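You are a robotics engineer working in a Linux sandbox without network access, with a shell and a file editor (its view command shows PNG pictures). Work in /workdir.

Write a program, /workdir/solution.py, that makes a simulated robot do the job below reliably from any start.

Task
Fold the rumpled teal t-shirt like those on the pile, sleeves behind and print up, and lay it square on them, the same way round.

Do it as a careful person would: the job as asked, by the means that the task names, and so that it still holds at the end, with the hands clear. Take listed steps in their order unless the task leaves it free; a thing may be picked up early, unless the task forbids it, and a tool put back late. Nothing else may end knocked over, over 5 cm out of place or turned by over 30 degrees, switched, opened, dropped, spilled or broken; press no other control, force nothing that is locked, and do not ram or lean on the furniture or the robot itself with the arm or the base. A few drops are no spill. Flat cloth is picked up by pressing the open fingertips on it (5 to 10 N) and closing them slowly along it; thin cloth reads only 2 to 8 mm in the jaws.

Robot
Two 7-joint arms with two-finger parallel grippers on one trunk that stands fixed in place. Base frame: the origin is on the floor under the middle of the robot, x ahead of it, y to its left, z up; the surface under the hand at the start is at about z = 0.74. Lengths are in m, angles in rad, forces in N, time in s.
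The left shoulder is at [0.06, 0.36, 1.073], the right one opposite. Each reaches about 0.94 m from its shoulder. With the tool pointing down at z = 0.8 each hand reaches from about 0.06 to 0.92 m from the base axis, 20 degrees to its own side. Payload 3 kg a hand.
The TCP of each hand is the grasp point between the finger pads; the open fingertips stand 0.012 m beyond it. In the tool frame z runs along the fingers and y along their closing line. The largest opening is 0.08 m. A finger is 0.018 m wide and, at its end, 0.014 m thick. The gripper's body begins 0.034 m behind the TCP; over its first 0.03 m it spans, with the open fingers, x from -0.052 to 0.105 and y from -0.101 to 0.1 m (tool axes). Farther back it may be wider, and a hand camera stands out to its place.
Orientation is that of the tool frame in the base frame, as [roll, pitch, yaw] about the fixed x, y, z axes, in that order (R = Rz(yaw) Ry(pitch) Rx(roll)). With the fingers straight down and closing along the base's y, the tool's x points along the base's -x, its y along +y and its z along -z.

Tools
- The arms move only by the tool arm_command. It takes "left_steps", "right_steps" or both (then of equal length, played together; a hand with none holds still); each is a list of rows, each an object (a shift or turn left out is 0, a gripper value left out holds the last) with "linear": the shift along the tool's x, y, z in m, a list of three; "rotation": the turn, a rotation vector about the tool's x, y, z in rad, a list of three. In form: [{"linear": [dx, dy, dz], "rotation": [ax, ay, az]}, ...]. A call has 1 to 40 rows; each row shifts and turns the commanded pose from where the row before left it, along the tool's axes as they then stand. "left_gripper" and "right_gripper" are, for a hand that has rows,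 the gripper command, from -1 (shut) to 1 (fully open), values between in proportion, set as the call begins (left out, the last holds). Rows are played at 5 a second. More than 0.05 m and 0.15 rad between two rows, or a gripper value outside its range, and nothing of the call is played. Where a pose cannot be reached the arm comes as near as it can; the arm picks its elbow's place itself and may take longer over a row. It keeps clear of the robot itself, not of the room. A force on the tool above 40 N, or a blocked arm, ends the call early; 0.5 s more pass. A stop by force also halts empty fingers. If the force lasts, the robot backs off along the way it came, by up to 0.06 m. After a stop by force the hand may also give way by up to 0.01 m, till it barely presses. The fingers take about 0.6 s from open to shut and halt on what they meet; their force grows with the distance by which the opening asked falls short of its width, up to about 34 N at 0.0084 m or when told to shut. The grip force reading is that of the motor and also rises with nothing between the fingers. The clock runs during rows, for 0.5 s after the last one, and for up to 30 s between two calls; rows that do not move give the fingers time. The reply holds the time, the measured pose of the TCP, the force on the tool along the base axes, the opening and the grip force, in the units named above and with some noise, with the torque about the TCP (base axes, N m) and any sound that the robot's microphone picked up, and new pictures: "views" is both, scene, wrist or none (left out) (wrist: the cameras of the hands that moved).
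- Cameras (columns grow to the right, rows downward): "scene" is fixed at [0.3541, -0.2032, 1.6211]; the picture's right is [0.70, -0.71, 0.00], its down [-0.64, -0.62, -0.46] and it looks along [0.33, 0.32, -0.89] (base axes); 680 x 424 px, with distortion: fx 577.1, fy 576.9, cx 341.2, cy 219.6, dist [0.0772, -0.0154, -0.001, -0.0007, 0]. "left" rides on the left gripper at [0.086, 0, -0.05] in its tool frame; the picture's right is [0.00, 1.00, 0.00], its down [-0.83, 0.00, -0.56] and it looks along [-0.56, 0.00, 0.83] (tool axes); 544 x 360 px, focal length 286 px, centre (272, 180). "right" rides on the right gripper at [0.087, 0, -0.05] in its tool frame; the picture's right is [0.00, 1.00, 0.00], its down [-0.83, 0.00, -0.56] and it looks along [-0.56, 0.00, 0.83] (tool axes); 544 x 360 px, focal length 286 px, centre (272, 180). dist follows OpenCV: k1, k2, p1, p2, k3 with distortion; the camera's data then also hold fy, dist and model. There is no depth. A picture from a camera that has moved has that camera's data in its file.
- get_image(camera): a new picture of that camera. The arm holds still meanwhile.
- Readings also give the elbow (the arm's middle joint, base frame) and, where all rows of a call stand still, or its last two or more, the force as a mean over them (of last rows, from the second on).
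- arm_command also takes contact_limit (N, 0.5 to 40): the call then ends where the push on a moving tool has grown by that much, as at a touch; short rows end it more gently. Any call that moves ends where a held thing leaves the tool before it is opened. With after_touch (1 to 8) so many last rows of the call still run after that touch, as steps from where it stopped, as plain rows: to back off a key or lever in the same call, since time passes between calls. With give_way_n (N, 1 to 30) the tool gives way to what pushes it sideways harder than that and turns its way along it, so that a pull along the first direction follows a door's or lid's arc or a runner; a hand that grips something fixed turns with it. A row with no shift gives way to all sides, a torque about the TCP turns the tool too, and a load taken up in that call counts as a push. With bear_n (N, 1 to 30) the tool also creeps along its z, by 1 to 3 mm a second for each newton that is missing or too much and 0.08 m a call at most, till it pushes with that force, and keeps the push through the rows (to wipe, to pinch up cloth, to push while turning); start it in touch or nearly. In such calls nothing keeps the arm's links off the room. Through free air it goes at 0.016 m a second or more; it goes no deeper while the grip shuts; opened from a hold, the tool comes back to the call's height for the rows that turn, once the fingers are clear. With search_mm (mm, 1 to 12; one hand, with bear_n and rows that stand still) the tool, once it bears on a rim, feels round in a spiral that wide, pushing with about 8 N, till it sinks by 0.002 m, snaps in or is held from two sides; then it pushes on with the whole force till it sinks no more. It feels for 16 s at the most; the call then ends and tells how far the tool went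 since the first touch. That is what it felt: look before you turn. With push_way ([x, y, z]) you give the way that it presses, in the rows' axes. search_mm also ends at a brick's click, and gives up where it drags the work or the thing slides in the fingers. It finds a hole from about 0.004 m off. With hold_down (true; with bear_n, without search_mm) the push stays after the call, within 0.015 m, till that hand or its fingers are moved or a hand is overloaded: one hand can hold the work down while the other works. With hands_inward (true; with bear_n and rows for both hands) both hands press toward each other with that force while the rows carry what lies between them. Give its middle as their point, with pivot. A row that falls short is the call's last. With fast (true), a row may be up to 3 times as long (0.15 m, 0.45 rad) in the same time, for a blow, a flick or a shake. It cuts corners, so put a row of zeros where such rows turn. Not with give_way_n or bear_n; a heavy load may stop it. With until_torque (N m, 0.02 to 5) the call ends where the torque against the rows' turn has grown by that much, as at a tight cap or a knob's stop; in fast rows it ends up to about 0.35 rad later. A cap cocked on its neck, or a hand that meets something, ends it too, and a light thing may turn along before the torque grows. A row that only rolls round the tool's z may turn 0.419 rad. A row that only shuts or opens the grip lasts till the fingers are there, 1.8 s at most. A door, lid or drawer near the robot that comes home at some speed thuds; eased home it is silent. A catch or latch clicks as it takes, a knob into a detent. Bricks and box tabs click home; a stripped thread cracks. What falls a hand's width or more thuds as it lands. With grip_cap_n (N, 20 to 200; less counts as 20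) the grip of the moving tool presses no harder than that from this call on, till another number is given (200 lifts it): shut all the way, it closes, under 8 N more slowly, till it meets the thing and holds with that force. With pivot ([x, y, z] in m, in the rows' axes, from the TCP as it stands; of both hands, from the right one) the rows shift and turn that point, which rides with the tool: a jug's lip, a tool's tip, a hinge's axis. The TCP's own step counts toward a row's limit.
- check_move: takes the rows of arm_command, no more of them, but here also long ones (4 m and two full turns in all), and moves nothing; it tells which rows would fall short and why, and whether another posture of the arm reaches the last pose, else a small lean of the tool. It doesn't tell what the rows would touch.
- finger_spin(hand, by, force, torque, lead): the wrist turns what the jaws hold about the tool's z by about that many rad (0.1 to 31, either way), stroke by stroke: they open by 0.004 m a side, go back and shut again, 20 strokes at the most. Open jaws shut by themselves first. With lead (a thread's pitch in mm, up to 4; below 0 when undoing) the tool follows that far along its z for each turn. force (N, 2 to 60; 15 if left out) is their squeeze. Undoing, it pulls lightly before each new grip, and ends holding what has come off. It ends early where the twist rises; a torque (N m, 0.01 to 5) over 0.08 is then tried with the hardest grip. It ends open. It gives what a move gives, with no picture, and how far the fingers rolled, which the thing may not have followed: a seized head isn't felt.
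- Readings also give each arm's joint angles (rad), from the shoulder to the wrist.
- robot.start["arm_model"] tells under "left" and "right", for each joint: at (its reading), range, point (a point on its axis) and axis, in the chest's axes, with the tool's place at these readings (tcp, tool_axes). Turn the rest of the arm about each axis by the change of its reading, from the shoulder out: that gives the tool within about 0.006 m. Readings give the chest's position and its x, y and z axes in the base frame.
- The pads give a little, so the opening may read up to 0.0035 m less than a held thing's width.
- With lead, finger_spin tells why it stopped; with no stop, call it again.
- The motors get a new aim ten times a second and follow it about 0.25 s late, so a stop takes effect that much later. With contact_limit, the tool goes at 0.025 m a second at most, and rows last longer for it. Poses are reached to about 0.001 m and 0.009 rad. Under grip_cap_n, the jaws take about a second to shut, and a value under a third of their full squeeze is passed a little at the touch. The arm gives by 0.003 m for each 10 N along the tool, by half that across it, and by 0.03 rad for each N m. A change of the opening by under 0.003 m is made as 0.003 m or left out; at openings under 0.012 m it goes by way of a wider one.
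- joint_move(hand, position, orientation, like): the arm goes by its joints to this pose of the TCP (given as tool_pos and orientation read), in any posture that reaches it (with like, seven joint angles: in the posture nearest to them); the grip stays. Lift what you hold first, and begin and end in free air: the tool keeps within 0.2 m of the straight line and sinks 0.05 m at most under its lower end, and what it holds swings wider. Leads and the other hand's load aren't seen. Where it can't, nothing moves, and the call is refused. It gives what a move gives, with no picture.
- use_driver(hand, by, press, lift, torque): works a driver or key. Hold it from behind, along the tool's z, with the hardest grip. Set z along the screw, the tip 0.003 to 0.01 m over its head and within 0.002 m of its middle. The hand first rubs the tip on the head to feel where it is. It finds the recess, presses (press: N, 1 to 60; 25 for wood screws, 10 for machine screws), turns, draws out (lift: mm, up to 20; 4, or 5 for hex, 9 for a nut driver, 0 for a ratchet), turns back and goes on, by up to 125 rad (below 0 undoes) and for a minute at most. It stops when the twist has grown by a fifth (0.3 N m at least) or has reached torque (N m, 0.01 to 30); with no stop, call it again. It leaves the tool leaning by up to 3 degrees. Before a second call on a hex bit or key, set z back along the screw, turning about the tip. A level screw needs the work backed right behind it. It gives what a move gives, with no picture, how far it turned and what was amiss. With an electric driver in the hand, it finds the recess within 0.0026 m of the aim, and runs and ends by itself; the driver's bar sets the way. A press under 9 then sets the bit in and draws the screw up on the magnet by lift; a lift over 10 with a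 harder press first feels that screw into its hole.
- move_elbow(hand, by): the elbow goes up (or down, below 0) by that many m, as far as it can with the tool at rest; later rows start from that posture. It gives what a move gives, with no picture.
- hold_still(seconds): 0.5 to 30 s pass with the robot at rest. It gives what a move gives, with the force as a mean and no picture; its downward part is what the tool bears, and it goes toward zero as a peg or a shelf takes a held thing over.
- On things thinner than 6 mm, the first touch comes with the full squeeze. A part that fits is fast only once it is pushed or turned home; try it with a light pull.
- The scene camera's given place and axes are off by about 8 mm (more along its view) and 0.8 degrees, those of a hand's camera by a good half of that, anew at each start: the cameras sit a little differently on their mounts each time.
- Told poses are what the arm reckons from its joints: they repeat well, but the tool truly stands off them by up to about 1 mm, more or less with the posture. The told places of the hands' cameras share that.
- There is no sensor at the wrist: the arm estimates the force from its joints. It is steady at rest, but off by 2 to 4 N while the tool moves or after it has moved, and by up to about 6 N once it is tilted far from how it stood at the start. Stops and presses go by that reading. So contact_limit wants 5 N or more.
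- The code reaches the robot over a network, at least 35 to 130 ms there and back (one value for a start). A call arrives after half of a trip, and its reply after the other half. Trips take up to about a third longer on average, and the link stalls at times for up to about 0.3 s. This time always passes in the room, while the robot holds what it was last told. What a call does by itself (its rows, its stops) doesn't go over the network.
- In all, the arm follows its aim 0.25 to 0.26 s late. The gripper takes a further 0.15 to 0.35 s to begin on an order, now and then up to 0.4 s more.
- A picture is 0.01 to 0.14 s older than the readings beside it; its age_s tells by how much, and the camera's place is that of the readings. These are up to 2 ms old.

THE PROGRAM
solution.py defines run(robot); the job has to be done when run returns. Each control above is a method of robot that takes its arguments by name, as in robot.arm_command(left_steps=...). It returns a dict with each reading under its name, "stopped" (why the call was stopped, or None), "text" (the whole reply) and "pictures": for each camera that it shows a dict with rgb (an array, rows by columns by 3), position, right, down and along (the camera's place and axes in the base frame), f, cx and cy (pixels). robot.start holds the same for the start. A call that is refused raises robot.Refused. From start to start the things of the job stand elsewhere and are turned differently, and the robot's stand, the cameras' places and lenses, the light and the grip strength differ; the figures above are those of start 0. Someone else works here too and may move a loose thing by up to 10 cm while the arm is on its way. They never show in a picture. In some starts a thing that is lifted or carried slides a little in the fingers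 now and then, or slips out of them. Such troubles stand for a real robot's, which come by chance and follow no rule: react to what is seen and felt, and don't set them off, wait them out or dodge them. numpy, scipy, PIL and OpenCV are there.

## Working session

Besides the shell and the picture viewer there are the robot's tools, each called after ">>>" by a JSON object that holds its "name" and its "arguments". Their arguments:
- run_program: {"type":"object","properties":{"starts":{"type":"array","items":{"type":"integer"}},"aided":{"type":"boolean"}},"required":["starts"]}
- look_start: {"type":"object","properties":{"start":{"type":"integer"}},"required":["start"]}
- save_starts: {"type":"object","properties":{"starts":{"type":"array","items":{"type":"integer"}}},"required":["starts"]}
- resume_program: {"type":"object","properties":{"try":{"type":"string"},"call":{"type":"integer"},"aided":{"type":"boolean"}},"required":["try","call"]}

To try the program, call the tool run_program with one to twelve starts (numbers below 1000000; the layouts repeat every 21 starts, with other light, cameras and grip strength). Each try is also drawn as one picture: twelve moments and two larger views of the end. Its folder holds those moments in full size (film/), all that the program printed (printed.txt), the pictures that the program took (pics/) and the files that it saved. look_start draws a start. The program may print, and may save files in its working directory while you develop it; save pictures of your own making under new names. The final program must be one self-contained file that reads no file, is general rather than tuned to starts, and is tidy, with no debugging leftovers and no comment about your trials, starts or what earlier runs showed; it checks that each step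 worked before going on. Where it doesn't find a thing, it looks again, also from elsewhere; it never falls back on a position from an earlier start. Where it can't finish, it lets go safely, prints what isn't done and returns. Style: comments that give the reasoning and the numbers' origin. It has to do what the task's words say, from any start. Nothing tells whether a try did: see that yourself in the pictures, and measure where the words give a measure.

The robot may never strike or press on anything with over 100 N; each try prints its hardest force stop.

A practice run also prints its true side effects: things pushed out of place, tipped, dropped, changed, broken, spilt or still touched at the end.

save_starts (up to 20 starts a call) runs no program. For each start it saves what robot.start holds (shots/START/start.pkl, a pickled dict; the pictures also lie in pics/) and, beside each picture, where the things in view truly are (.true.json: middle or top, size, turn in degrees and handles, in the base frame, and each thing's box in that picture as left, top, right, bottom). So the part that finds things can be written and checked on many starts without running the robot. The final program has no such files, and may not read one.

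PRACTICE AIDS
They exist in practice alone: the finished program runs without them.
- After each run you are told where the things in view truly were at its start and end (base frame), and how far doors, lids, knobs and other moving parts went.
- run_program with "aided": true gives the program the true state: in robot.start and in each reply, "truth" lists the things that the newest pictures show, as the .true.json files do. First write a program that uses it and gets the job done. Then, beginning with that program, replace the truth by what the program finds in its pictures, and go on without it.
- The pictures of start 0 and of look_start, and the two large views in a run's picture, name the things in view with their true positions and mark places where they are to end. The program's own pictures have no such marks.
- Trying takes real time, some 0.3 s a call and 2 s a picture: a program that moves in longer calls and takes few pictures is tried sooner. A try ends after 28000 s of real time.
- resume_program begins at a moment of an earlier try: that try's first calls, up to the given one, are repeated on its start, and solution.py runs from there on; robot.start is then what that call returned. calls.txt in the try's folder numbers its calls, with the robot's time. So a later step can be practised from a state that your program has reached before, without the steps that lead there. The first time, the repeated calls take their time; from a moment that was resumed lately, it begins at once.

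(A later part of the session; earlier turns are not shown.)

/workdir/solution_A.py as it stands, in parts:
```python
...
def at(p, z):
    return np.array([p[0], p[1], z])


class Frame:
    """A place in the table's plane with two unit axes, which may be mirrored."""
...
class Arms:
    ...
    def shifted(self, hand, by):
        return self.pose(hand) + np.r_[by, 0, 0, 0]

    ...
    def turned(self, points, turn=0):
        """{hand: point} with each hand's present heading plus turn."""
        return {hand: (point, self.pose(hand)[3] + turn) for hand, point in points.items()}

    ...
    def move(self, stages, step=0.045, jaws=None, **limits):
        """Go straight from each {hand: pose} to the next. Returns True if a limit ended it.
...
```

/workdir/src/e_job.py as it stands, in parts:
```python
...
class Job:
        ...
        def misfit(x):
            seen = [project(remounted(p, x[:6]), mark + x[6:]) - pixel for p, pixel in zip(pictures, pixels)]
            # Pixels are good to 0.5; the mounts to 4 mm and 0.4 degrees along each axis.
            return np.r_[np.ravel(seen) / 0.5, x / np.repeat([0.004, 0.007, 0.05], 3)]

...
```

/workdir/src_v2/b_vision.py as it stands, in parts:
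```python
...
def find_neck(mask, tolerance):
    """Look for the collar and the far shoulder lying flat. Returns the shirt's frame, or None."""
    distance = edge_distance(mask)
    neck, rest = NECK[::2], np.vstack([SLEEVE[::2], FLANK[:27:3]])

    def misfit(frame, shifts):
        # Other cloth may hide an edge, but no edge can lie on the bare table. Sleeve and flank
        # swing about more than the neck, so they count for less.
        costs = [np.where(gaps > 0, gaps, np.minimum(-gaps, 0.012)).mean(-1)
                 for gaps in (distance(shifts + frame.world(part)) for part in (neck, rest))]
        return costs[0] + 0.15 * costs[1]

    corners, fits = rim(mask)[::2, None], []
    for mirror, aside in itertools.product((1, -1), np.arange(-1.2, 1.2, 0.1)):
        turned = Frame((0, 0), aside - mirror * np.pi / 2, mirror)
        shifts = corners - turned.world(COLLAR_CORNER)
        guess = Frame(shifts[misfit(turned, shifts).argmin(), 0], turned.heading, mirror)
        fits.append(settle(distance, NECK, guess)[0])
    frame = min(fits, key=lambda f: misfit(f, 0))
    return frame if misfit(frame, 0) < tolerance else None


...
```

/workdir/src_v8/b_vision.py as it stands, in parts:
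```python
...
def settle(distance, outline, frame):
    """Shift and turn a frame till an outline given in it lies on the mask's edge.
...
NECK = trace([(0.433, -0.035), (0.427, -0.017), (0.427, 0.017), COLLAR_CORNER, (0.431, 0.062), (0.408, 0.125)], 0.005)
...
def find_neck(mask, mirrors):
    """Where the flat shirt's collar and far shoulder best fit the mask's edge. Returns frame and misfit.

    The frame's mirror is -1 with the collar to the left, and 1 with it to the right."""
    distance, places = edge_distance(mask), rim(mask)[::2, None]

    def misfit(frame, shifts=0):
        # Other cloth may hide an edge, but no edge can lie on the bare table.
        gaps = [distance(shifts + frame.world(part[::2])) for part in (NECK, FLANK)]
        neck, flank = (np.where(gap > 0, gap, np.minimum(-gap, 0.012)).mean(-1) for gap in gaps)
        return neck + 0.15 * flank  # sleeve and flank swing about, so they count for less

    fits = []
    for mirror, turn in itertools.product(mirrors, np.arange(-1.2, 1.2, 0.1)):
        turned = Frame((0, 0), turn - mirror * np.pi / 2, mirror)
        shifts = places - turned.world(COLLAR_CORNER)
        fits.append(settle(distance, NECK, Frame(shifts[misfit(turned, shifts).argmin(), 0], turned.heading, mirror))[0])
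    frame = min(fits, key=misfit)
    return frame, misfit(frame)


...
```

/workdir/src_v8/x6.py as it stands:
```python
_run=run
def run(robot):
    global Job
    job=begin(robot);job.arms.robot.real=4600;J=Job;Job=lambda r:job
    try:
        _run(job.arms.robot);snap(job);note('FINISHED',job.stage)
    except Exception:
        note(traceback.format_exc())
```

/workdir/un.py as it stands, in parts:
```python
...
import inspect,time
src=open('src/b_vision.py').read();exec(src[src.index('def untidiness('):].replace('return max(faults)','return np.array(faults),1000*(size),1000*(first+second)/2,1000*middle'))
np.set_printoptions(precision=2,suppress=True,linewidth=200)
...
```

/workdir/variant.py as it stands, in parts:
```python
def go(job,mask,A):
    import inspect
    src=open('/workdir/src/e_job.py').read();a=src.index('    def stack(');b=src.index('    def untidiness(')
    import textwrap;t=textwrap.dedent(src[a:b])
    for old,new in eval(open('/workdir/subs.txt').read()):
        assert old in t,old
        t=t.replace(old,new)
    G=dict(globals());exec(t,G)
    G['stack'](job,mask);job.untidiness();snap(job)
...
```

```bash
cd /workdir; cat -n solution.py | sed -n 880,1293p
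```

```text
   880	        # It hangs 0.55 m long at most; the hand ends far enough off to drag its end straight.
   881	        top = np.array([self.bench[0] + 0.1, self.bench[1] - 0.05 - 0.1 * side, TABLE + 0.56])
   882	        while not arms.reaches({holder: (top, INWARDS[holder] / 2)}):
   883	            top[1] += 0.02 * side
   884	        path = [arms.place(holder) + [0, 0, 0.18], top, at(top + [0, 0.45 * side, 0], TABLE + 0.15)]
   885	        stages = [{holder: arms.options(holder, point, INWARDS[holder] / 2)[0][0]} for point in path]
   886	        stages[0][free] = parked(free)
   887	        arms.move(stages)
   888	        arms.move([{free: self.viewpoint(free, top[:2] + [0.02, 0.02 * side], 0.38)}], jaws=0.08)
   889	        for inset, opening in ((0.02, 0.045), (0.026, 0.06), (0.035, 0.075)):
   890	            seen = self.shirt_in(arms.picture(free))
   891	            if not seen:
   892	                raise Setback("the shirt's trailing end is not in sight")
   893	            view = arms.pose(free)
   894	            try:
   895	                arms.pinch({free: (tip(MAP[seen[0]], [0, -side], inset), INWARDS[free] * 0.8)}, opening=opening)
   896	                return free
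   897	            except Miss:
   898	                arms.release([free])
   899	                arms.move([{free: view}], jaws=0.08)
   900	        raise Setback("the fingers missed the shirt's trailing end")
   901	
   902	    def lay(self, span, drop, skew=0.0, turn=0.0, taut=False):
   903	        """Stretch the held shirt to span, let it hang by drop, and drag it flat towards the robot.
   904	
   905	        The left hand ends on the bench's line and the right one skew nearer; on the way both turn
   906	        by turn. Returns how far apart the cloth let the hands go."""
   907	        arms = self.arms
   908	        line = Frame(self.bench - [skew / 2, 0], -np.arcsin(skew / span))
   909	
   910	        def pair(ahead, height, apart):
   911	            return {hand: at(line.world((ahead, SIDE[hand] * apart / 2)), height) for hand in HANDS}
   912	
   913	        # Its lower end touches down 8 cm too far out, so that the last stretch smooths it.
   914	        far = drop + 0.08
   915	        while far > 0.2 and not arms.reaches(arms.turned(pair(far, TABLE + drop, span), turn)):
   916	            far -= 0.01
   917	        apart = min(span - 0.02, np.linalg.norm(arms.place("left") - arms.place("right")))
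   918	        rise = max(TABLE + 0.12, *(arms.place(hand)[2] for hand in HANDS))
   919	        arms.carry([arms.turned({hand: at(arms.place(hand), rise) for hand in HANDS}),
   920	                    arms.turned(pair(far - 0.03, TABLE + drop + 0.05, apart), turn + line.heading)])
   921	        pull = arms.stretch(line.aside, span - apart)
   922	        for _ in range(4 * taut):
   923	            if pull < 2.5:  # a slacker side sags into a pleat from the held shoulder to the far armpit
   924	                pull = arms.stretch(line.aside, 0.007)
   925	        span = np.linalg.norm(arms.place("left") - arms.place("right"))
   926	        arms.carry([arms.turned(pair(ahead, z, span)) for ahead, z in (
   927	            (far, TABLE + drop + 0.02), (far - 0.08, TABLE + drop - 0.06), (0.08, TABLE + 0.07), (0, LOW))])
   928	        return span
   929	
   930	    def shake_out(self, holder):
   931	        """From one corner, get hold of the opposite one, and lay the shirt down by the two.
   932	
   933	        Whatever is held, the end that hangs lowest is a corner; the end that hangs lowest from a
   934	        corner mostly lies diagonally opposite. Laid down by them, the shirt shows one of its sides."""
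   935	        self.pinch_lowest(holder)
   936	        self.lay(0.49, 0.34)
   937	        self.arms.release(HANDS)
   938	        self.turns = 0
   939	        return "shaken"
   940	
   941	    def shake_again(self, mask, mirrored=False):
   942	        """Shake the shirt out from the corner likeliest to leave the left hand a sleeve and the right one the hem."""
   943	        left, right = (tip(MAP[mask], way(a), 0) for a in (0.8, -0.8))
   944	        left_out, right_out = left[0] - self.bench[0], right[0] - self.bench[0]
   945	        picks = [  # whether it applies, the corner's direction, and the hand
   946	            (mirrored, 2.0, "right"),  # with the collar to the right, the left end is a hem corner
   947	            (left_out > 0.06 and is_sleeve(mask, left), 0.8, "left"),  # a sleeve, but not the one just let go
   948	            (right_out > 0.06 and is_sleeve(mask, right), -0.8, "left"),
   949	            (min(left_out, right_out) > 0.23, -0.8, "right"),  # laid down by both sleeves, the whole hem lies far out
   950	            (True, -0.15, "right"),  # the tip that hung lowest, mostly the free hem corner
   951	            (True, 1.2, "left")]  # a shoulder, from which hidden sleeves fall out
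   952	        for applies, direction, hand in picks:
   953	            # The same pick twice running tends to give the same result.
   954	            holder = applies and (direction, hand) != self.last_pick and self.pinch_corner(mask, [direction], hand)
   955	            if holder:
   956	                self.last_pick = direction, hand
   957	                return self.shake_out(holder)
   958	        return "heap"
   959	
   960	    def turn_over(self, mask, neck, tuck):
   961	        """Lift the far side by its shoulder and its hem corner, and lay the shirt down turned over.
   962	
   963	        The held sleeve comes to lie on top and the other side falls open. With tuck, the hem corner
   964	        is then folded in."""
   965	        arms = self.arms
   966	        deeper = 0.004 * self.misses
   967	        # The grip lies 12 mm inside the shoulder's edge, on the line along which the cloth then folds.
   968	        grip = np.array([0.411, NEAR_FOLD + 0.004])
   969	        top, corner = neck.world(grip - [deeper, 0]), hem_corner(mask, neck)
   970	        side = Frame(corner, angle(top - corner) - np.pi / 2)  # points outwards, with the shoulder to its left
   971	        span = np.linalg.norm(grip - (0.011, HALF_WIDTH - 0.011))
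   972	        if self.stage == "shaken":  # the corner is folded to a point, which is taken whole
   973	            hem, opening = (side.world((0, deeper)), side.heading + INWARDS["right"]), 0.04
   974	        else:  # straddle the corner: held by one layer only, front and back would slide on each other
   975	            hem, opening = (side.world((0.001 - deeper, deeper - 0.001)), side.heading - np.pi / 4), 0.055
   976	            span -= 0.008
   977	        arms.pinch({"left": (top, angle(-neck.along - 0.37 * neck.aside)), "right": hem},
   978	                   opening={"left": 0.03, "right": opening})
   979	        # Of the flap at the hem, 44 mm are in the jaws, hang from them or go round the fold.
   980	        reached = self.lay(span, grip[1] + SLEEVE_TIP[1] - 0.014, tuck * (HALF_WIDTH - NEAR_FOLD - 0.044),
   981	                           -side.heading, taut=True)
   982	        tuck = tuck and reached > span - 0.025  # if it is shorter, the hand holds a crease and not the corner
   983	        if tuck:
   984	            self.fold(arms.place("left")[:2], way(0), LOW)
   985	        arms.release(HANDS)
   986	        self.turns, self.last_pick = self.turns + 1, None
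   987	        return "tucked" if tuck else "turned"
   988	
   989	    # -- folding
   990	
   991	    def fold(self, line, normal, height, arch=0.7):
   992	        """Carry what the hands hold over a line in an arch, to its mirror image."""
   993	        arms = self.arms
   994	        held = {hand: arms.place(hand) for hand in HANDS}
   995	        out = {hand: (p[:2] - line) @ normal for hand, p in held.items()}
   996	        stages = [{hand: at(p[:2] - normal * out[hand] * (1 - np.cos(a)),
   997	                            p[2] + (height - p[2]) * a / np.pi + arch * abs(out[hand]) * np.sin(a))
   998	                   for hand, p in held.items()} for a in np.linspace(0, np.pi, 8)[1:]]
   999	        arms.carry([arms.turned(stage) for stage in stages], step=0.03)
  1000	
  1001	    def far_side(self, mask, neck):
  1002	        """The line for the far fold and the grips at the far sleeve and hem, or None if the shirt lies amiss."""
  1003	        near, bulge = near_edge(mask)
  1004	        points = MAP[mask]
  1005	        sleeve = tip(points[near.local(points)[:, 0] > 0.5 * near.local(points)[:, 0].max()], near.aside,
  1006	                     0.016 + 0.005 * self.misses)
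  1007	        corner = hem_corner(mask, near) + 0.004 * self.misses * (near.along - near.aside)
  1008	        collar_out, sleeve_out, corner_out = near.local([neck.world((0.427, 0)), sleeve, corner])[:, 1]
  1009	        # Lying flat, sleeve and corner are 0.3 m apart; a pleat between them takes 3 cm of that.
  1010	        flat = sleeve_out > 0.255 and abs(corner_out - 0.22) < 0.035 and np.linalg.norm(sleeve - corner) > 0.27
  1011	        twist = abs(wrap(neck.heading - near.heading))
  1012	        straight = bulge < 0.015 and abs(collar_out - NEAR_FOLD) < 0.02 and twist < 0.25
  1013	        # At the shoulder the fold goes by the collar, to get that into the middle; brushing the sleeve
  1014	        # flat draws it in by 15 mm. At the hem it is 4 mm narrower, so that the hem stays hidden.
  1015	        hem, top = near.world([(0, WIDTH - 0.004), (0.42, collar_out + FAR_FOLD + 0.015)])
  1016	        return (Frame(hem, angle(top - hem), -1), sleeve, corner) if flat and straight else None
  1017	
  1018	    def fold_far_side(self, line, sleeve, corner):
  1019	        """Fold the far flank and its sleeve in."""
  1020	        outwards = angle(sleeve - corner) - np.pi / 2
  1021	        for short in np.arange(0, 0.05, 0.01):  # take the sleeve farther in if its tip is out of reach
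  1022	            wishes = {hand: (at(grip, TABLE), outwards + INWARDS[hand])
  1023	                      for hand, grip in zip(HANDS, (sleeve - short * line.aside, corner))}
  1024	            if self.arms.reaches(wishes, 0.8, EITHER_WAY):
  1025	                break
  1026	        self.arms.pinch(wishes, swing=0.8)
  1027	        self.fold(line.origin, line.aside, LOW + 0.004)
  1028	        self.arms.brush_off(-line.aside)
  1029	        return "strip"
  1030	
  1031	    def pinch_end(self, grips, heading, **jaws):
  1032	        """Pinch two corners that lie close together, with the jaws closing along heading."""
  1033	        arms = self.arms
  1034	        wishes = {hand: (at(grip, TABLE + 0.001), heading + INWARDS[hand]) for hand, grip in grips.items()}
  1035	        poses = {hand: arms.options(hand, *wish, 0.2, [0])[0][0] for hand, wish in wishes.items()}
  1036	        # Each hand comes in from its own side, so that the arms do not meet on the way.
  1037	        arms.move([{hand: poses[hand] + [0, 0.14 * SIDE[hand], 0.14, 0, 0, 0] for hand in HANDS}])
  1038	        arms.set_elbow("left", 0.7)  # its forearm has to pass the right wrist
  1039	        arms.set_elbow("right", -0.35)  # else its wrist spins as the hand leans away
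  1040	        arms.pinch(wishes, swing=0.2, flips=[0], **jaws)
  1041	
  1042	    def part_hands(self):
  1043	        self.arms.move([{hand: self.arms.shifted(hand, [0, 0.12 * SIDE[hand], 0.05]) for hand in HANDS}])
  1044	
  1045	    def fold_in_half(self, mask):
  1046	        """Fold the hem onto the shoulders. The print is then underneath."""
  1047	        strip, size, fill = rectangle(mask)
  1048	        if np.any(np.abs(size - (LENGTH, WIDTH)) > 0.03) or fill < 0.85:
  1049	            raise Setback("the sides did not fold straight")
  1050	        self.pinch_end(end_corners(mask, strip, 0.011 + 0.004 * self.misses), strip.heading)
  1051	        # The hem is to end under the sloping shoulders, 22 mm short of the collar's corners.
  1052	        self.fold(strip.world((0.011, 0)), strip.along, LOW + 0.008, arch=0.8)
  1053	        self.arms.brush_off(-strip.along)
  1054	        self.part_hands()
  1055	        return "packet"
  1056	
  1057	    def abreast(self, frame, ahead, z, half):
  1058	        """Both hands side by side in a frame, their jaws closing along it."""
  1059	        return {hand: (at(frame.world((ahead, SIDE[hand] * half)), z), usual(hand, frame.heading + INWARDS[hand]))
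  1060	                for hand in HANDS}
  1061	
  1062	    def stack(self, mask):
  1063	        """Lift the folded shirt by the corners of its fold, and lay it on the pile turned over."""
  1064	        arms = self.arms
  1065	        packet, size, fill = rectangle(mask)
  1066	        if np.any(np.abs(size - (0.215, WIDTH + 0.005)) > 0.03) or fill < 0.8:
  1067	            raise Setback("the halves did not fold square")
  1068	        self.slide_pile(self.station())
  1069	        # The outer finger lands 10 mm clear of the fold and scoops up all layers, which read 6 to 8 mm.
  1070	        # On the fold it would take only the upper ones, and the shirt would hang askew.
  1071	        self.pinch_end(end_corners(mask, packet, 0.014), packet.heading,
  1072	                       opening=0.048 + 0.006 * self.misses, least=0.0045)
  1073	        left, right = (arms.place(hand)[:2] for hand in HANDS)
  1074	        grip = Frame((left + right) / 2, angle(left - right) - np.pi / 2)
  1075	        half = np.linalg.norm(left - right) / 2 + 0.001  # just taut, so that it hangs flat
  1076	        hang = packet.local(grip.origin)[0] + size[0] / 2 - 0.018  # less what the jaws have gathered
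  1077	        high = TABLE + hang + 0.1
  1078	        arms.carry([self.abreast(grip, -back * hang, z, half)
  1079	                    for back, z in ((0.05, TABLE + 0.07), (0.15, TABLE + 0.15), (0.2, high))], 0.2, 0.03)
  1080	        # The collar touches down 3 cm too far out and is dragged into place.
  1081	        last = size[0] / 2 - hang
  1082	        path = [(hang + 0.04, hang + 0.05), (hang + 0.03, hang + 0.02),
  1083	                (hang / 2 + 0.04, hang / 2 + 0.0375), (0.05, 0.055)]
  1084	        here, there = grip.world((-0.2 * hang, 0)), arms.pile.world((last + path[0][0], 0))
  1085	        turn = wrap(arms.pile.heading - grip.heading)
  1086	        arms.carry([self.abreast(Frame(here + t * (there - here), grip.heading + t * turn), 0, high, half)
  1087	                    for t in np.linspace(0, 1, 9)[1:]], 0.2, 0.03)
  1088	        arms.carry([self.abreast(arms.pile, last + ahead, PILE_TOP + up, half) for ahead, up in path], 0.2, 0.02)
  1089	        # At the end all four fingertips are level with the shirt's top; a lower one would drag it askew.
  1090	        arms.move(arms.plan([self.abreast(arms.pile, last, PILE_TOP + 0.0175, half)], 0, [0])[0], 0.02)
  1091	        arms.brush_off(-arms.pile.along)
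  1092	        self.part_hands()
  1093	        return "stacked"
  1094	
  1095	    def untidiness(self):
  1096	        """Look at the shirt on the pile. Returns its worst fault, as a share of what is allowed."""
  1097	        self.view_pile()
  1098	        return untidiness(self.arms.picture("right"), self.arms.pile, self.pattern)
  1099	
  1100	    # -- moving the pile
  1101	
  1102	    def station(self):
  1103	        """The nearest place to the pile's left at which both hands can lay the shirt on it.
  1104	
  1105	        A pile too far out for that is turned a little on the way, which also brings it nearer."""
  1106	        now = self.arms.pile
  1107	        for turn, shift in itertools.product((0, 0.35), np.arange(0, 0.31, 0.02)):
  1108	            pile = Frame(now.origin + shift * way(np.pi / 2 + max(now.heading, 0) + turn), now.heading + turn)
  1109	            if (self.arms.reaches(self.abreast(pile, 0.15, PILE_TOP + 0.24, 0.075), 0)
  1110	                    and self.arms.reaches(self.abreast(pile, -0.1, PILE_TOP + 0.02, 0.075), 0, [0])):
  1111	                break
  1112	        return pile
  1113	
  1114	    def push_pile(self, goal, turn, loaded):
  1115	        """Push the pile with open fingers towards a goal, as far as one hand can, at that angle to its heading."""
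  1116	        arms, pile = self.arms, self.arms.pile
  1117	        # The pile lines up with the two fingers, by up to 0.12 rad a push. For more, the bare pile gets
  1118	        # several short pushes; with a shirt on it, few pushes count for more than the last degrees.
  1119	        share = 0.12 / max(abs(wrap(goal.heading - pile.heading)), 0.12)
  1120	        offset = (goal.origin - pile.origin) * (1 if loaded else share)
  1121	        heading = pile.heading + share * wrap(goal.heading - pile.heading)
  1122	        normal = way(heading + turn)
  1123	        # Friction lets the bare pile follow at a slant; under a shirt it only goes square to its side.
  1124	        slant = np.clip(wrap(angle(offset) - angle(normal)), -0.6, 0.6) * (not loaded)
  1125	        direction = way(angle(normal) + slant)
  1126	        # The fingers straddle the line of the push through the pile's middle, so it does not turn.
  1127	        touch = (pile.origin - (PILE_SIZE[int(turn != 0)] / 2 + 0.012) * normal
  1128	                 - np.clip(0.09 * np.tan(slant), -0.025, 0.025) * across(normal))
  1129	        path = [touch - 0.025 * normal, *(touch + np.linspace(0, offset @ direction, 20)[:, None] * direction)]
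  1130	        plans = []
  1131	        # Leaning keeps the gripper's body off a shirt on top; with the camera behind, the table limits that.
  1132	        for (flip, lean), hand in itertools.product(((np.pi, 0.5), (np.pi, 0.3), (0, 0.3)), HANDS[::-1]):
  1133	            poses = np.array([[*p, TABLE + 0.018, usual(hand, angle(normal) + flip), *(loaded * lean * normal)]
  1134	                              for p in path])
  1135	            plans.append((hand, poses[np.maximum.accumulate(overreach(hand, poses)) < SPARE * loaded]))
  1136	        hand, poses = max(plans, key=lambda plan: len(plan[1]))
  1137	        if len(poses) < 3:
  1138	            raise Setback("the pile cannot be pushed from here")
  1139	        up = np.array([0, 0, 1, 0, 0, 0])
  1140	        arms.move([{hand: poses[0] + 0.12 * up, OTHER[hand]: parked(OTHER[hand])}, {hand: poses[0] + 0.02 * up},
  1141	                   {hand: poses[0]}], jaws=0.08)
  1142	        # The fingers rise a little as they go, since pressing the pile down would jam it.
  1143	        arms.move([{hand: poses[1]}, {hand: poses[-1] + 0.004 * up}], step=0.005, contact_limit=15)
  1144	        arms.pile = Frame(pile.origin + arms.place(hand)[:2] - touch, heading)
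  1145	        arms.move([{hand: arms.shifted(hand, at(-back * normal, rise))} for back, rise in ((0.015, 0.005), (0.04, 0.12))])
  1146	
  1147	    def slide_pile(self, goal, loaded=False):
  1148	        """Push and look till the pile is at the goal. Returns the number of pushes."""
  1149	        for pushes in range(8):
  1150	            ahead, aside = self.arms.pile.local(goal.origin)
  1151	            if abs(aside) < 0.015 and (ahead < 0.025 or not loaded):
  1152	                return pushes
  1153	            self.push_pile(goal, np.sign(aside) * np.pi / 2 * (abs(aside) >= 0.015), loaded)
  1154	            self.find_pile(PILE_TOP + 0.02 * loaded)
  1155	        raise Setback("the pile would not slide")
  1156	
  1157	    def pile_left(self):
  1158	        return self.arms.pile.world(FOLDED)[:, 1].max()
  1159	
  1160	    def make_room(self, mask):
  1161	        """Push the pile off the bench, after taking the shirt away from it."""
  1162	        if self.arms.pile.beyond(MAP[mask], PILE_SIZE).min() < 0.07 and self.pinch_corner(mask, ALL_WAYS, "left"):
  1163	            self.put_down(lifted=True)
  1164	        else:
  1165	            excess = self.pile_left() - (self.bench[1] - 0.28)
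  1166	            self.slide_pile(Frame(self.arms.pile.origin - [0, excess], self.home.heading))
  1167	        return "heap"
  1168	
  1169	    # -- after a setback
  1170	
  1171	    def take_off_pile(self):
  1172	        """Pinch whatever lies on the pile, somewhere else each time, and take it to the bench."""
  1173	        pile = self.arms.pile
  1174	        self.picks += 1
  1175	        self.pinch_alone("right", at(pile.world(0.04 * way(2.4 * self.picks)), PILE_TOP + 0.002), pile.heading)
  1176	        self.put_down(lifted=True)
  1177	        return "heap"
  1178	
  1179	    def put_down(self, lifted=False):
  1180	        """Lay whatever is still held on the bench, away from the pile, let go and raise the hands."""
  1181	        arms = self.arms
  1182	        for hand in sorted(arms.holding, key=lambda h: arms.place(h)[2]):
  1183	            if len(arms.holding) == 1 and (lifted or arms.place(hand)[2] > TABLE + 0.08):
  1184	                spot = np.array([self.bench[0] + 0.14, max(self.bench[1], self.pile_left() + 0.28)])
  1185	                high = max(arms.place(hand)[2], TABLE + 0.4)
  1186	                arms.move([{OTHER[hand]: arms.shifted(OTHER[hand], [0, 0.1 * SIDE[OTHER[hand]], 0.08])},
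  1187	                           {OTHER[hand]: parked(OTHER[hand])}])
  1188	                arms.carry([{hand: (point, INWARDS[hand] / 2)}
  1189	                            for point in (arms.place(hand) + [0, 0, 0.15], at(spot, high), at(spot, TABLE + 0.1))])
  1190	            arms.release([hand], opening=0.06, rise=0.04)
  1191	        arms.set_jaws(HANDS, 0.06)
  1192	        arms.move([{hand: arms.shifted(hand, [0, 0, max(0.01, 0.9 - arms.place(hand)[2])]) for hand in HANDS}])
  1193	        self.part_hands()
  1194	
  1195	    def let_go(self):
  1196	        """Put down what is held; if that fails too, just open the jaws and rise."""
  1197	        for _ in range(2):
  1198	            with contextlib.suppress(Setback, self.arms.robot.Refused):
  1199	                return self.put_down()
  1200	            self.arms.holding.clear()
  1201	
  1202	    # -- one step at a time
  1203	
  1204	    def step(self):
  1205	        """Look whether the last step worked, do the next one, and return the new stage."""
  1206	        if self.stage == "stacked":
  1207	            return self.step_from_stacked()
  1208	        seen = self.look(TABLE + (0.01 if self.stage == "packet" else 0.003))
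  1209	        if not seen:
  1210	            return self.take_off_pile()
  1211	        mask, ink = seen
  1212	        if self.stage == "packet":
  1213	            return self.stack(mask)
  1214	        if self.stage == "strip":
  1215	            return self.fold_in_half(mask)
  1216	        if self.stage == "heap":
  1217	            return self.step_from_heap(mask)
  1218	        return self.step_from_laid(mask, area(ink) > 0.0002)
  1219	
  1220	    def step_from_heap(self, mask):
  1221	        if self.pile_left() > self.bench[1] - 0.255:
  1222	            return self.make_room(mask)
  1223	        first = self.pinch_corner(mask, ALL_WAYS, "left")
  1224	        if not first:
  1225	            return self.take_off_pile()
  1226	        holder = self.pinch_lowest(first)
  1227	        self.arms.release([first], opening=0.08, rise=0.05)
  1228	        return self.shake_out(holder)
  1229	
  1230	    def step_from_laid(self, mask, print_up):
  1231	        # A flat neck fits within 4.5 mm, other outlines hardly ever. A shirt that has just been
  1232	        # turned over by its shoulder is known to show its neck, if a little bent.
  1233	        neck, misfit = find_neck(mask, (1, -1) if self.stage == "shaken" else (-1,))
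  1234	        shows = misfit < (0.0045 if self.stage == "shaken" else 0.0065)
  1235	        if neck.mirror > 0 or not shows:
  1236	            return self.shake_again(mask, mirrored=shows)
  1237	        side = self.stage == "tucked" and not print_up and self.far_side(mask, neck)
  1238	        if side:
  1239	            return self.fold_far_side(*side)
  1240	        if self.turns >= 4:
  1241	            return self.shake_again(mask)
  1242	        # The near sleeve can hide the whole print, so only a print that is seen counts.
  1243	        return self.turn_over(mask, neck, tuck=print_up)
  1244	
  1245	    def step_from_stacked(self):
  1246	        """Fold the shirt anew if it is not neat; else push the pile back, and see that it has ridden along."""
  1247	        fault = self.untidiness()
  1248	        # The measures are good to about a tenth, and a doubtful result is worth more as time runs on.
  1249	        allowed = 1 + 0.1 * self.refolds if self.arms.reading["time_s"] < REFOLD_UNTIL else 3
  1250	        if fault <= allowed and self.slide_pile(self.home, loaded=True):
  1251	            # Under the shirt the pile's place is known less well.
  1252	            fault = max(fault, self.untidiness() - 0.5)
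  1253	        if fault > allowed:
  1254	            print("Folding anew, as the shirt does not lie neatly.")
  1255	            self.refolds += 1
  1256	            return self.take_off_pile()
  1257	        if fault > 1.2:
  1258	            print("Not done: the shirt is on the pile, but not as neat as the others.")
  1259	        return "done"
  1260	
  1261	    def survey_and_fold(self):
  1262	        """Go step by step till the shirt lies on the pile, or there is no hope of it."""
  1263	        self.survey()
  1264	        setbacks = 0
  1265	        while self.stage != "done":
  1266	            if setbacks >= 8 or self.arms.reading["time_s"] > TIME_ALLOWED and self.stage in ("heap", "shaken"):
  1267	                raise Setback("the shirt could not be folded and laid on the pile")
  1268	            try:
  1269	                self.stage, self.misses, setbacks = self.step(), 0, 0
  1270	            except Setback as setback:
  1271	                print(f"Trying again, as {setback}.")
  1272	                self.misses, setbacks = self.misses + 1, setbacks + 1
  1273	                if self.stage != "stacked" and (not isinstance(setback, Miss) or self.misses > 2):
  1274	                    self.stage, self.misses = "heap", 0
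  1275	                self.let_go()
  1276	
  1277	    def restore_pile(self):
  1278	        """If the job was given up, the pile may still have to go back."""
  1279	        if self.home and self.stage != "done":
  1280	            self.slide_pile(self.home, loaded=True)
  1281	
  1282	    def withdraw(self):
  1283	        self.arms.move([{hand: parked(hand) for hand in HANDS}], jaws=0.08)
  1284	
  1285	
  1286	def run(robot):
  1287	    job = Job(robot)
  1288	    for part in (job.survey_and_fold, job.restore_pile, job.withdraw):
  1289	        try:
  1290	            part()
  1291	        except (Setback, robot.Refused) as reason:
  1292	            print(f"Not done: {reason}.")
  1293	            job.let_go()
```

```bash
cd /workdir; cat src/mk.sh; python3 - <<'E'
import re
p='src/b_vision.py'; s=open(p).read()
old="""        fits.append(settle(distance, NECK, Frame(shifts[misfit(turned, shifts).argmin(), 0], turned.heading, mirror))[0])
"""
new="""        guess = Frame(shifts[misfit(turned, shifts).argmin(), 0], turned.heading, mirror)
        fits.append(settle(distance, NECK, guess)[0])
"""
assert old in s
s=s.replace(old,new)
if not s.endswith("\n\n\n"): s=s.rstrip("\n")+"\n\n\n"
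open(p,'w').write(s)
p='src/e_job.py'; s=open(p).read()
old="""        arms.move([{hand: arms.shifted(hand, at(-back * normal, rise))} for back, rise in ((0.015, 0.005), (0.04, 0.12))])
"""
new="""        arms.move([{hand: arms.shifted(hand, at(-back * normal, rise))}
                   for back, rise in ((0.015, 0.005), (0.04, 0.12))])
"""
assert old in s
s=s.replace(old,new)
open(p,'w').write(s)
E
cd src; ./mk.sh z_dev.py x6.py; cd ..; OMP_NUM_THREADS=1 timeout 500 python3 t11.py 2 2>&1 | tail -15; cd src; ./mk.sh; cd ..; diff solution.py solution_A.py; python3 -c "import solution"; awk 'length>120{print FILENAME": "FNR": "length}' solution.py
```

```text
#!/bin/bash
cd /workdir/src; cat a_head.py b_vision.py c_arm.py d_arms.py e_job.py "$@" > ../solution.py
/workdir/t11.py:13: SyntaxWarning: invalid escape sequence '\|'
  run(F(int(sys.argv[1])));os.system('grep -v "t=\|pose\|^span" log.txt | cut -c1-150 | tr "\n" "|" | cut -c1-2500')
/tmp/fk|pile True [ 0.663 -0.363] -0.1382|edge 0.426 [0.461 0.14 ] [ 0.663 -0.363] -0.1382|STAGE shaken|fit 1 0.0178 [0.959 0.149] -2.7357|again|STAGE shaken|fit 1 0.0178 [0.959 0.149] -2.7357|again|STAGE shaken|fit 1 0.0178 [0.959 0.149] -2.7352|again|STAGE shaken|fit 1 0.0178 [0.959 0.149] -2.7357|again|STAGE shaken|fit 1 0.0177 [0.958 0.149] -2.7349|again|STAGE shaken|fit 1 0.0178 [0.959 0.149] -2.7357|again|STAGE shaken|fit 1 0.0177 [0.958 0.149] -2.7349|again|STAGE shaken|fit 1 0.0178 [0.959 0.149] -2.7357|again|STAGE shaken|fit 1 0.0177 [0.958 0.149] -2.7349|again|STAGE shaken|fit 1 0.0178 [0.959 0.149] -2.7357|again|STAGE shaken|fit 1 0.0177 [0.958 0.149] -2.7349|again|STAGE shaken|fit 1 0.0178 [0.959 0.149] -2.7357|again|STAGE shaken|FINISHED shaken|
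Not done: the shirt could not be folded and laid on the pile.
223,224c223
<         guess = Frame(shifts[misfit(turned, shifts).argmin(), 0], turned.heading, mirror)
<         fits.append(settle(distance, NECK, guess)[0])
---
>         fits.append(settle(distance, NECK, Frame(shifts[misfit(turned, shifts).argmin(), 0], turned.heading, mirror))[0])
334,335d332
< 
< 
1148,1149c1145
<         arms.move([{hand: arms.shifted(hand, at(-back * normal, rise))}
<                    for back, rise in ((0.015, 0.005), (0.04, 0.12))])
---
>         arms.move([{hand: arms.shifted(hand, at(-back * normal, rise))} for back, rise in ((0.015, 0.005), (0.04, 0.12))])
```

>>> {"name": "run_program", "arguments": {"starts": [42,43,44,45,47,51,53,54,58,59,62,70]}}

```text
start 42: the program ran to its end; ended at 1214 s after 484 calls; force stops 0; side effects: none; picture: runs/032_start42/film.png
truly, at the start (base frame, m): teal t-shirt middle [0.685, -0.023, 0.768], its own corners (two of the hem, then the upper outer ends) [[0.62, -0.014, 0.742], [0.66, -0.096, 0.742], [0.694, -0.119, 0.741], [0.63, 0.053, 0.741]], the middle of its top edge [0.786, -0.03, 0.742], 20% lying open; folded teal t-shirt middle [0.669, -0.326, 0.771], turned -98.0 degrees; folded teal t-shirt middle [0.679, -0.33, 0.75], turned -100.0 degrees
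truly, at the end (base frame, m): teal t-shirt middle [0.635, -0.325, 0.794], its own corners (two of the hem, then the upper outer ends) [[0.742, -0.293, 0.788], [0.723, -0.402, 0.784], [0.672, -0.3, 0.799], [0.675, -0.327, 0.795]], the middle of its top edge [0.747, -0.349, 0.783], 28% lying open; folded teal t-shirt middle [0.643, -0.324, 0.771], turned -100.0 degrees; folded teal t-shirt middle [0.653, -0.335, 0.75], turned -101.0 degrees
Folding anew, as the shirt does not lie neatly.
Folding anew, as the shirt does not lie neatly.

start 43: the program ran to its end; ended at 534 s after 257 calls; force stops 0; side effects: crew tee on the floor; picture: runs/032_start43/film.png
truly, at the start (base frame, m): teal t-shirt middle [0.66, -0.144, 0.768], its own corners (two of the hem, then the upper outer ends) [[0.599, -0.121, 0.742], [0.619, -0.21, 0.742], [0.649, -0.238, 0.743], [0.624, -0.059, 0.741]], the middle of its top edge [0.757, -0.175, 0.742], 20% lying open; folded teal t-shirt middle [0.562, -0.347, 0.771], turned -80.0 degrees; folded teal t-shirt middle [0.573, -0.335, 0.75], turned -83.0 degrees
truly, at the end (base frame, m): teal t-shirt middle [0.358, 0.075, 0.018], its own corners (two of the hem, then the upper outer ends) [[0.235, 0.273, 0.008], [0.375, 0.198, 0.01], [0.411, 0.049, 0.001], [0.378, 0.213, 0.001]], the middle of its top edge [0.343, 0.031, 0.002], 28% lying open; folded teal t-shirt middle [0.562, -0.347, 0.771], turned -80.0 degrees; folded teal t-shirt middle [0.573, -0.335, 0.75], turned -83.0 degrees
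Trying again, as the fingers missed the cloth.
Trying again, as the fingers missed the cloth.
Trying again, as the fingers missed the cloth.
Trying again, as the fingers missed the cloth.
Trying again, as the fingers missed the cloth.
Trying again, as the fingers missed the cloth.
Trying again, as the fingers missed the cloth.
Trying again, as the fingers missed the cloth.
Not done: the shirt could not be folded and laid on the pile.

start 44: the program ran to its end; ended at 1991 s after 777 calls; force stops 2, the hardest at 40 N; side effects: none; picture: runs/032_start44/film.png
truly, at the start (base frame, m): teal t-shirt middle [0.665, -0.011, 0.768], its own corners (two of the hem, then the upper outer ends) [[0.6, -0.014, 0.742], [0.655, -0.088, 0.742], [0.692, -0.104, 0.741], [0.597, 0.053, 0.741]], the middle of its top edge [0.767, 0.001, 0.742], 20% lying open; folded teal t-shirt middle [0.662, -0.359, 0.771], turned -98.0 degrees; folded teal t-shirt middle [0.672, -0.363, 0.75], turned -101.0 degrees
truly, at the end (base frame, m): teal t-shirt middle [0.627, -0.367, 0.797], its own corners (two of the hem, then the upper outer ends) [[0.709, -0.33, 0.786], [0.689, -0.424, 0.786], [0.683, -0.323, 0.813], [0.653, -0.427, 0.801]], the middle of its top edge [0.743, -0.403, 0.784], 27% lying open; folded teal t-shirt middle [0.642, -0.357, 0.771], turned -100.0 degrees; folded teal t-shirt middle [0.651, -0.368, 0.75], turned -101.0 degrees
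Trying again, as the fingers missed the cloth.
Trying again, as the fingers missed the cloth.

start 45: the program ran to its end; ended at 943 s after 379 calls; force stops 0; side effects: none; picture: runs/032_start45/film.png
truly, at the start (base frame, m): teal t-shirt middle [0.582, 0.087, 0.768], its own corners (two of the hem, then the upper outer ends) [[0.517, 0.097, 0.742], [0.556, 0.014, 0.742], [0.59, -0.009, 0.741], [0.528, 0.163, 0.741]], the middle of its top edge [0.683, 0.079, 0.742], 20% lying open; folded teal t-shirt middle [0.531, -0.257, 0.771], turned -95.0 degrees; folded teal t-shirt middle [0.541, -0.259, 0.75], turned -98.0 degrees
truly, at the end (base frame, m): teal t-shirt middle [0.505, -0.254, 0.795], its own corners (two of the hem, then the upper outer ends) [[0.615, -0.233, 0.787], [0.604, -0.322, 0.783], [0.529, -0.221, 0.802], [0.532, -0.302, 0.795]], the middle of its top edge [0.609, -0.271, 0.791], 26% lying open; folded teal t-shirt middle [0.526, -0.256, 0.771], turned -95.0 degrees
Folding anew, as the shirt does not lie neatly.
Trying again, as the fingers missed the cloth.

start 47: the program ran to its end; ended at 393 s after 168 calls; force stops 0; side effects: none; picture: runs/032_start47/film.png
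truly, at the start (base frame, m): teal t-shirt middle [0.633, 0.028, 0.768], its own corners (two of the hem, then the upper outer ends) [[0.582, 0.07, 0.742], [0.573, -0.021, 0.742], [0.59, -0.059, 0.741], [0.626, 0.121, 0.741]], the middle of its top edge [0.716, -0.031, 0.742], 20% lying open; folded teal t-shirt middle [0.678, -0.285, 0.771], turned -98.0 degrees; folded teal t-shirt middle [0.688, -0.289, 0.75], turned -100.0 degrees
truly, at the end (base frame, m): teal t-shirt middle [0.646, -0.286, 0.797], its own corners (two of the hem, then the upper outer ends) [[0.728, -0.263, 0.789], [0.705, -0.365, 0.787], [0.68, -0.239, 0.801], [0.682, -0.335, 0.79]], the middle of its top edge [0.762, -0.311, 0.783], 27% lying open

start 51: the program ran to its end; ended at 908 s after 339 calls; force stops 0; side effects: none; picture: runs/032_start51/film.png
truly, at the start (base frame, m): teal t-shirt middle [0.644, -0.047, 0.768], its own corners (two of the hem, then the upper outer ends) [[0.588, -0.014, 0.742], [0.594, -0.106, 0.742], [0.617, -0.14, 0.741], [0.622, 0.043, 0.741]], the middle of its top edge [0.736, -0.092, 0.742], 21% lying open; folded teal t-shirt middle [0.677, -0.333, 0.771], turned -85.0 degrees; folded teal t-shirt middle [0.689, -0.326, 0.75], turned -88.0 degrees
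truly, at the end (base frame, m): teal t-shirt middle [0.65, -0.329, 0.795], its own corners (two of the hem, then the upper outer ends) [[0.75, -0.284, 0.786], [0.738, -0.379, 0.783], [0.652, -0.271, 0.808], [0.671, -0.37, 0.795]], the middle of its top edge [0.766, -0.317, 0.783], 26% lying open; folded teal t-shirt middle [0.663, -0.334, 0.771], turned -88.0 degrees

start 53: the program ran to its end; ended at 2116 s after 780 calls; force stops 3, the hardest at 40 N; side effects: none; picture: runs/032_start53/film.png
truly, at the start (base frame, m): teal t-shirt middle [0.622, -0.077, 0.768], its own corners (two of the hem, then the upper outer ends) [[0.557, -0.065, 0.742], [0.594, -0.149, 0.742], [0.627, -0.173, 0.741], [0.57, 0.001, 0.741]], the middle of its top edge [0.723, -0.087, 0.742], 20% lying open; folded teal t-shirt middle [0.624, -0.314, 0.771], turned -115.0 degrees; folded teal t-shirt middle [0.633, -0.31, 0.75], turned -117.0 degrees
truly, at the end (base frame, m): teal t-shirt middle [0.624, -0.309, 0.794], its own corners (two of the hem, then the upper outer ends) [[0.731, -0.325, 0.789], [0.675, -0.429, 0.784], [0.672, -0.294, 0.799], [0.619, -0.353, 0.789]], the middle of its top edge [0.723, -0.36, 0.786], 28% lying open; folded teal t-shirt middle [0.628, -0.305, 0.771], turned -116.0 degrees; folded teal t-shirt middle [0.629, -0.305, 0.75], turned -118.0 degrees
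Trying again, as the fingers missed the cloth.

start 54: the program ran to its end; ended at 1200 s after 481 calls; force stops 0; side effects: none; picture: runs/032_start54/film.png
truly, at the start (base frame, m): teal t-shirt middle [0.543, 0.0, 0.768], its own corners (two of the hem, then the upper outer ends) [[0.483, 0.026, 0.742], [0.499, -0.064, 0.742], [0.526, -0.095, 0.741], [0.51, 0.087, 0.741]], the middle of its top edge [0.639, -0.034, 0.742], 20% lying open; folded teal t-shirt middle [0.552, -0.331, 0.771], turned -90.0 degrees; folded teal t-shirt middle [0.562, -0.327, 0.75], turned -92.0 degrees
truly, at the end (base frame, m): teal t-shirt middle [0.521, -0.33, 0.797], its own corners (two of the hem, then the upper outer ends) [[0.629, -0.281, 0.783], [0.609, -0.388, 0.796], [0.521, -0.274, 0.803], [0.527, -0.392, 0.794]], the middle of its top edge [0.63, -0.327, 0.788], 23% lying open; folded teal t-shirt middle [0.539, -0.328, 0.771], turned -88.0 degrees; folded teal t-shirt middle [0.549, -0.323, 0.75], turned -91.0 degrees
Trying again, as the fingers missed the cloth.
Folding anew, as the shirt does not lie neatly.
Trying again, as the shirt's trailing end is not in sight.
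Trying again, as the shirt's trailing end is not in sight.

start 58: the program ran to its end; ended at 1609 s after 668 calls; force stops 1, the hardest at 40 N; side effects: crew tee on the floor; picture: runs/032_start58/film.png
truly, at the start (base frame, m): teal t-shirt middle [0.699, -0.096, 0.768], its own corners (two of the hem, then the upper outer ends) [[0.634, -0.085, 0.742], [0.673, -0.169, 0.742], [0.706, -0.192, 0.741], [0.645, -0.019, 0.741]], the middle of its top edge [0.8, -0.105, 0.742], 21% lying open; folded teal t-shirt middle [0.71, -0.412, 0.771], turned -92.0 degrees
truly, at the end (base frame, m): teal t-shirt middle [0.476, 0.077, 0.017], its own corners (two of the hem, then the upper outer ends) [[0.462, 0.107, 0.003], [0.437, -0.053, 0.01], [0.317, 0.149, 0.011], [0.52, 0.12, 0.001]], the middle of its top edge [0.438, 0.155, 0.016], 32% lying open; folded teal t-shirt middle [0.71, -0.412, 0.771], turned -92.0 degrees
Trying again, as the fingers missed the cloth.
Trying again, as the fingers missed the cloth.
Trying again, as the fingers missed the cloth.
Trying again, as the fingers missed the cloth.
Trying again, as the fingers missed the cloth.
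Trying again, as the fingers missed the cloth.
Trying again, as the fingers missed the cloth.
Trying again, as the fingers missed the cloth.
Not done: the shirt could not be folded and laid on the pile.

start 59: the program ran to its end; ended at 1040 s after 396 calls; force stops 3, the hardest at 40 N; side effects: none; picture: runs/032_start59/film.png
truly, at the start (base frame, m): teal t-shirt middle [0.57, -0.16, 0.768], its own corners (two of the hem, then the upper outer ends) [[0.505, -0.151, 0.742], [0.545, -0.234, 0.742], [0.579, -0.256, 0.741], [0.515, -0.084, 0.741]], the middle of its top edge [0.671, -0.167, 0.742], 21% lying open; folded teal t-shirt middle [0.595, -0.428, 0.771], turned -74.0 degrees; folded teal t-shirt middle [0.605, -0.416, 0.75], turned -77.0 degrees
truly, at the end (base frame, m): teal t-shirt middle [0.577, -0.442, 0.798], its own corners (two of the hem, then the upper outer ends) [[0.639, -0.378, 0.79], [0.675, -0.487, 0.791], [0.575, -0.38, 0.804], [0.638, -0.437, 0.785]], the middle of its top edge [0.69, -0.423, 0.784], 26% lying open; folded teal t-shirt middle [0.587, -0.435, 0.771], turned -75.0 degrees; folded teal t-shirt middle [0.6, -0.428, 0.75], turned -78.0 degrees
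Trying again, as the fingers missed the cloth.

start 62: the program ran to its end; ended at 1556 s after 619 calls; force stops 0; side effects: crew pile was pushed out of place; picture: runs/032_start62/film.png
truly, at the start (base frame, m): teal t-shirt middle [0.701, -0.091, 0.768], its own corners (two of the hem, then the upper outer ends) [[0.644, -0.06, 0.742], [0.652, -0.151, 0.742], [0.677, -0.184, 0.741], [0.676, -0.001, 0.741]], the middle of its top edge [0.794, -0.133, 0.742], 21% lying open; folded teal t-shirt middle [0.767, -0.348, 0.771], turned -117.0 degrees; folded teal t-shirt middle [0.776, -0.344, 0.75], turned -120.0 degrees
truly, at the end (base frame, m): teal t-shirt middle [0.738, -0.065, 0.797], its own corners (two of the hem, then the upper outer ends) [[0.853, -0.063, 0.785], [0.755, -0.177, 0.787], [0.792, -0.041, 0.807], [0.794, -0.078, 0.785]], the middle of its top edge [0.824, -0.122, 0.783], 25% lying open
Folding anew, as the shirt does not lie neatly.
Trying again, as the pile cannot be pushed from here.
Trying again, as the pile cannot be pushed from here.
Trying again, as the pile cannot be pushed from here.
Trying again, as the pile cannot be pushed from here.
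Trying again, as the pile cannot be pushed from here.
Trying again, as the pile cannot be pushed from here.
Trying again, as the pile cannot be pushed from here.
Trying again, as the pile cannot be pushed from here.
Not done: the shirt could not be folded and laid on the pile.
Not done: the pile cannot be pushed from here.

start 70: the program ran to its end; ended at 887 s after 356 calls; force stops 1, the hardest at 40 N; side effects: none; picture: runs/032_start70/film.png
truly, at the start (base frame, m): teal t-shirt middle [0.584, -0.029, 0.768], its own corners (two of the hem, then the upper outer ends) [[0.534, 0.013, 0.742], [0.524, -0.078, 0.742], [0.54, -0.115, 0.741], [0.578, 0.064, 0.741]], the middle of its top edge [0.666, -0.089, 0.742], 21% lying open; folded teal t-shirt middle [0.634, -0.34, 0.771], turned -120.0 degrees; folded teal t-shirt middle [0.643, -0.337, 0.75], turned -122.0 degrees
truly, at the end (base frame, m): teal t-shirt middle [0.626, -0.339, 0.795], its own corners (two of the hem, then the upper outer ends) [[0.724, -0.348, 0.794], [0.673, -0.455, 0.788], [0.67, -0.324, 0.799], [0.655, -0.392, 0.79]], the middle of its top edge [0.72, -0.401, 0.787], 28% lying open; folded teal t-shirt middle [0.635, -0.339, 0.771], turned -119.0 degrees; folded teal t-shirt middle [0.635, -0.339, 0.75], turned -121.0 degrees
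Folding anew, as the shirt does not lie neatly.
```

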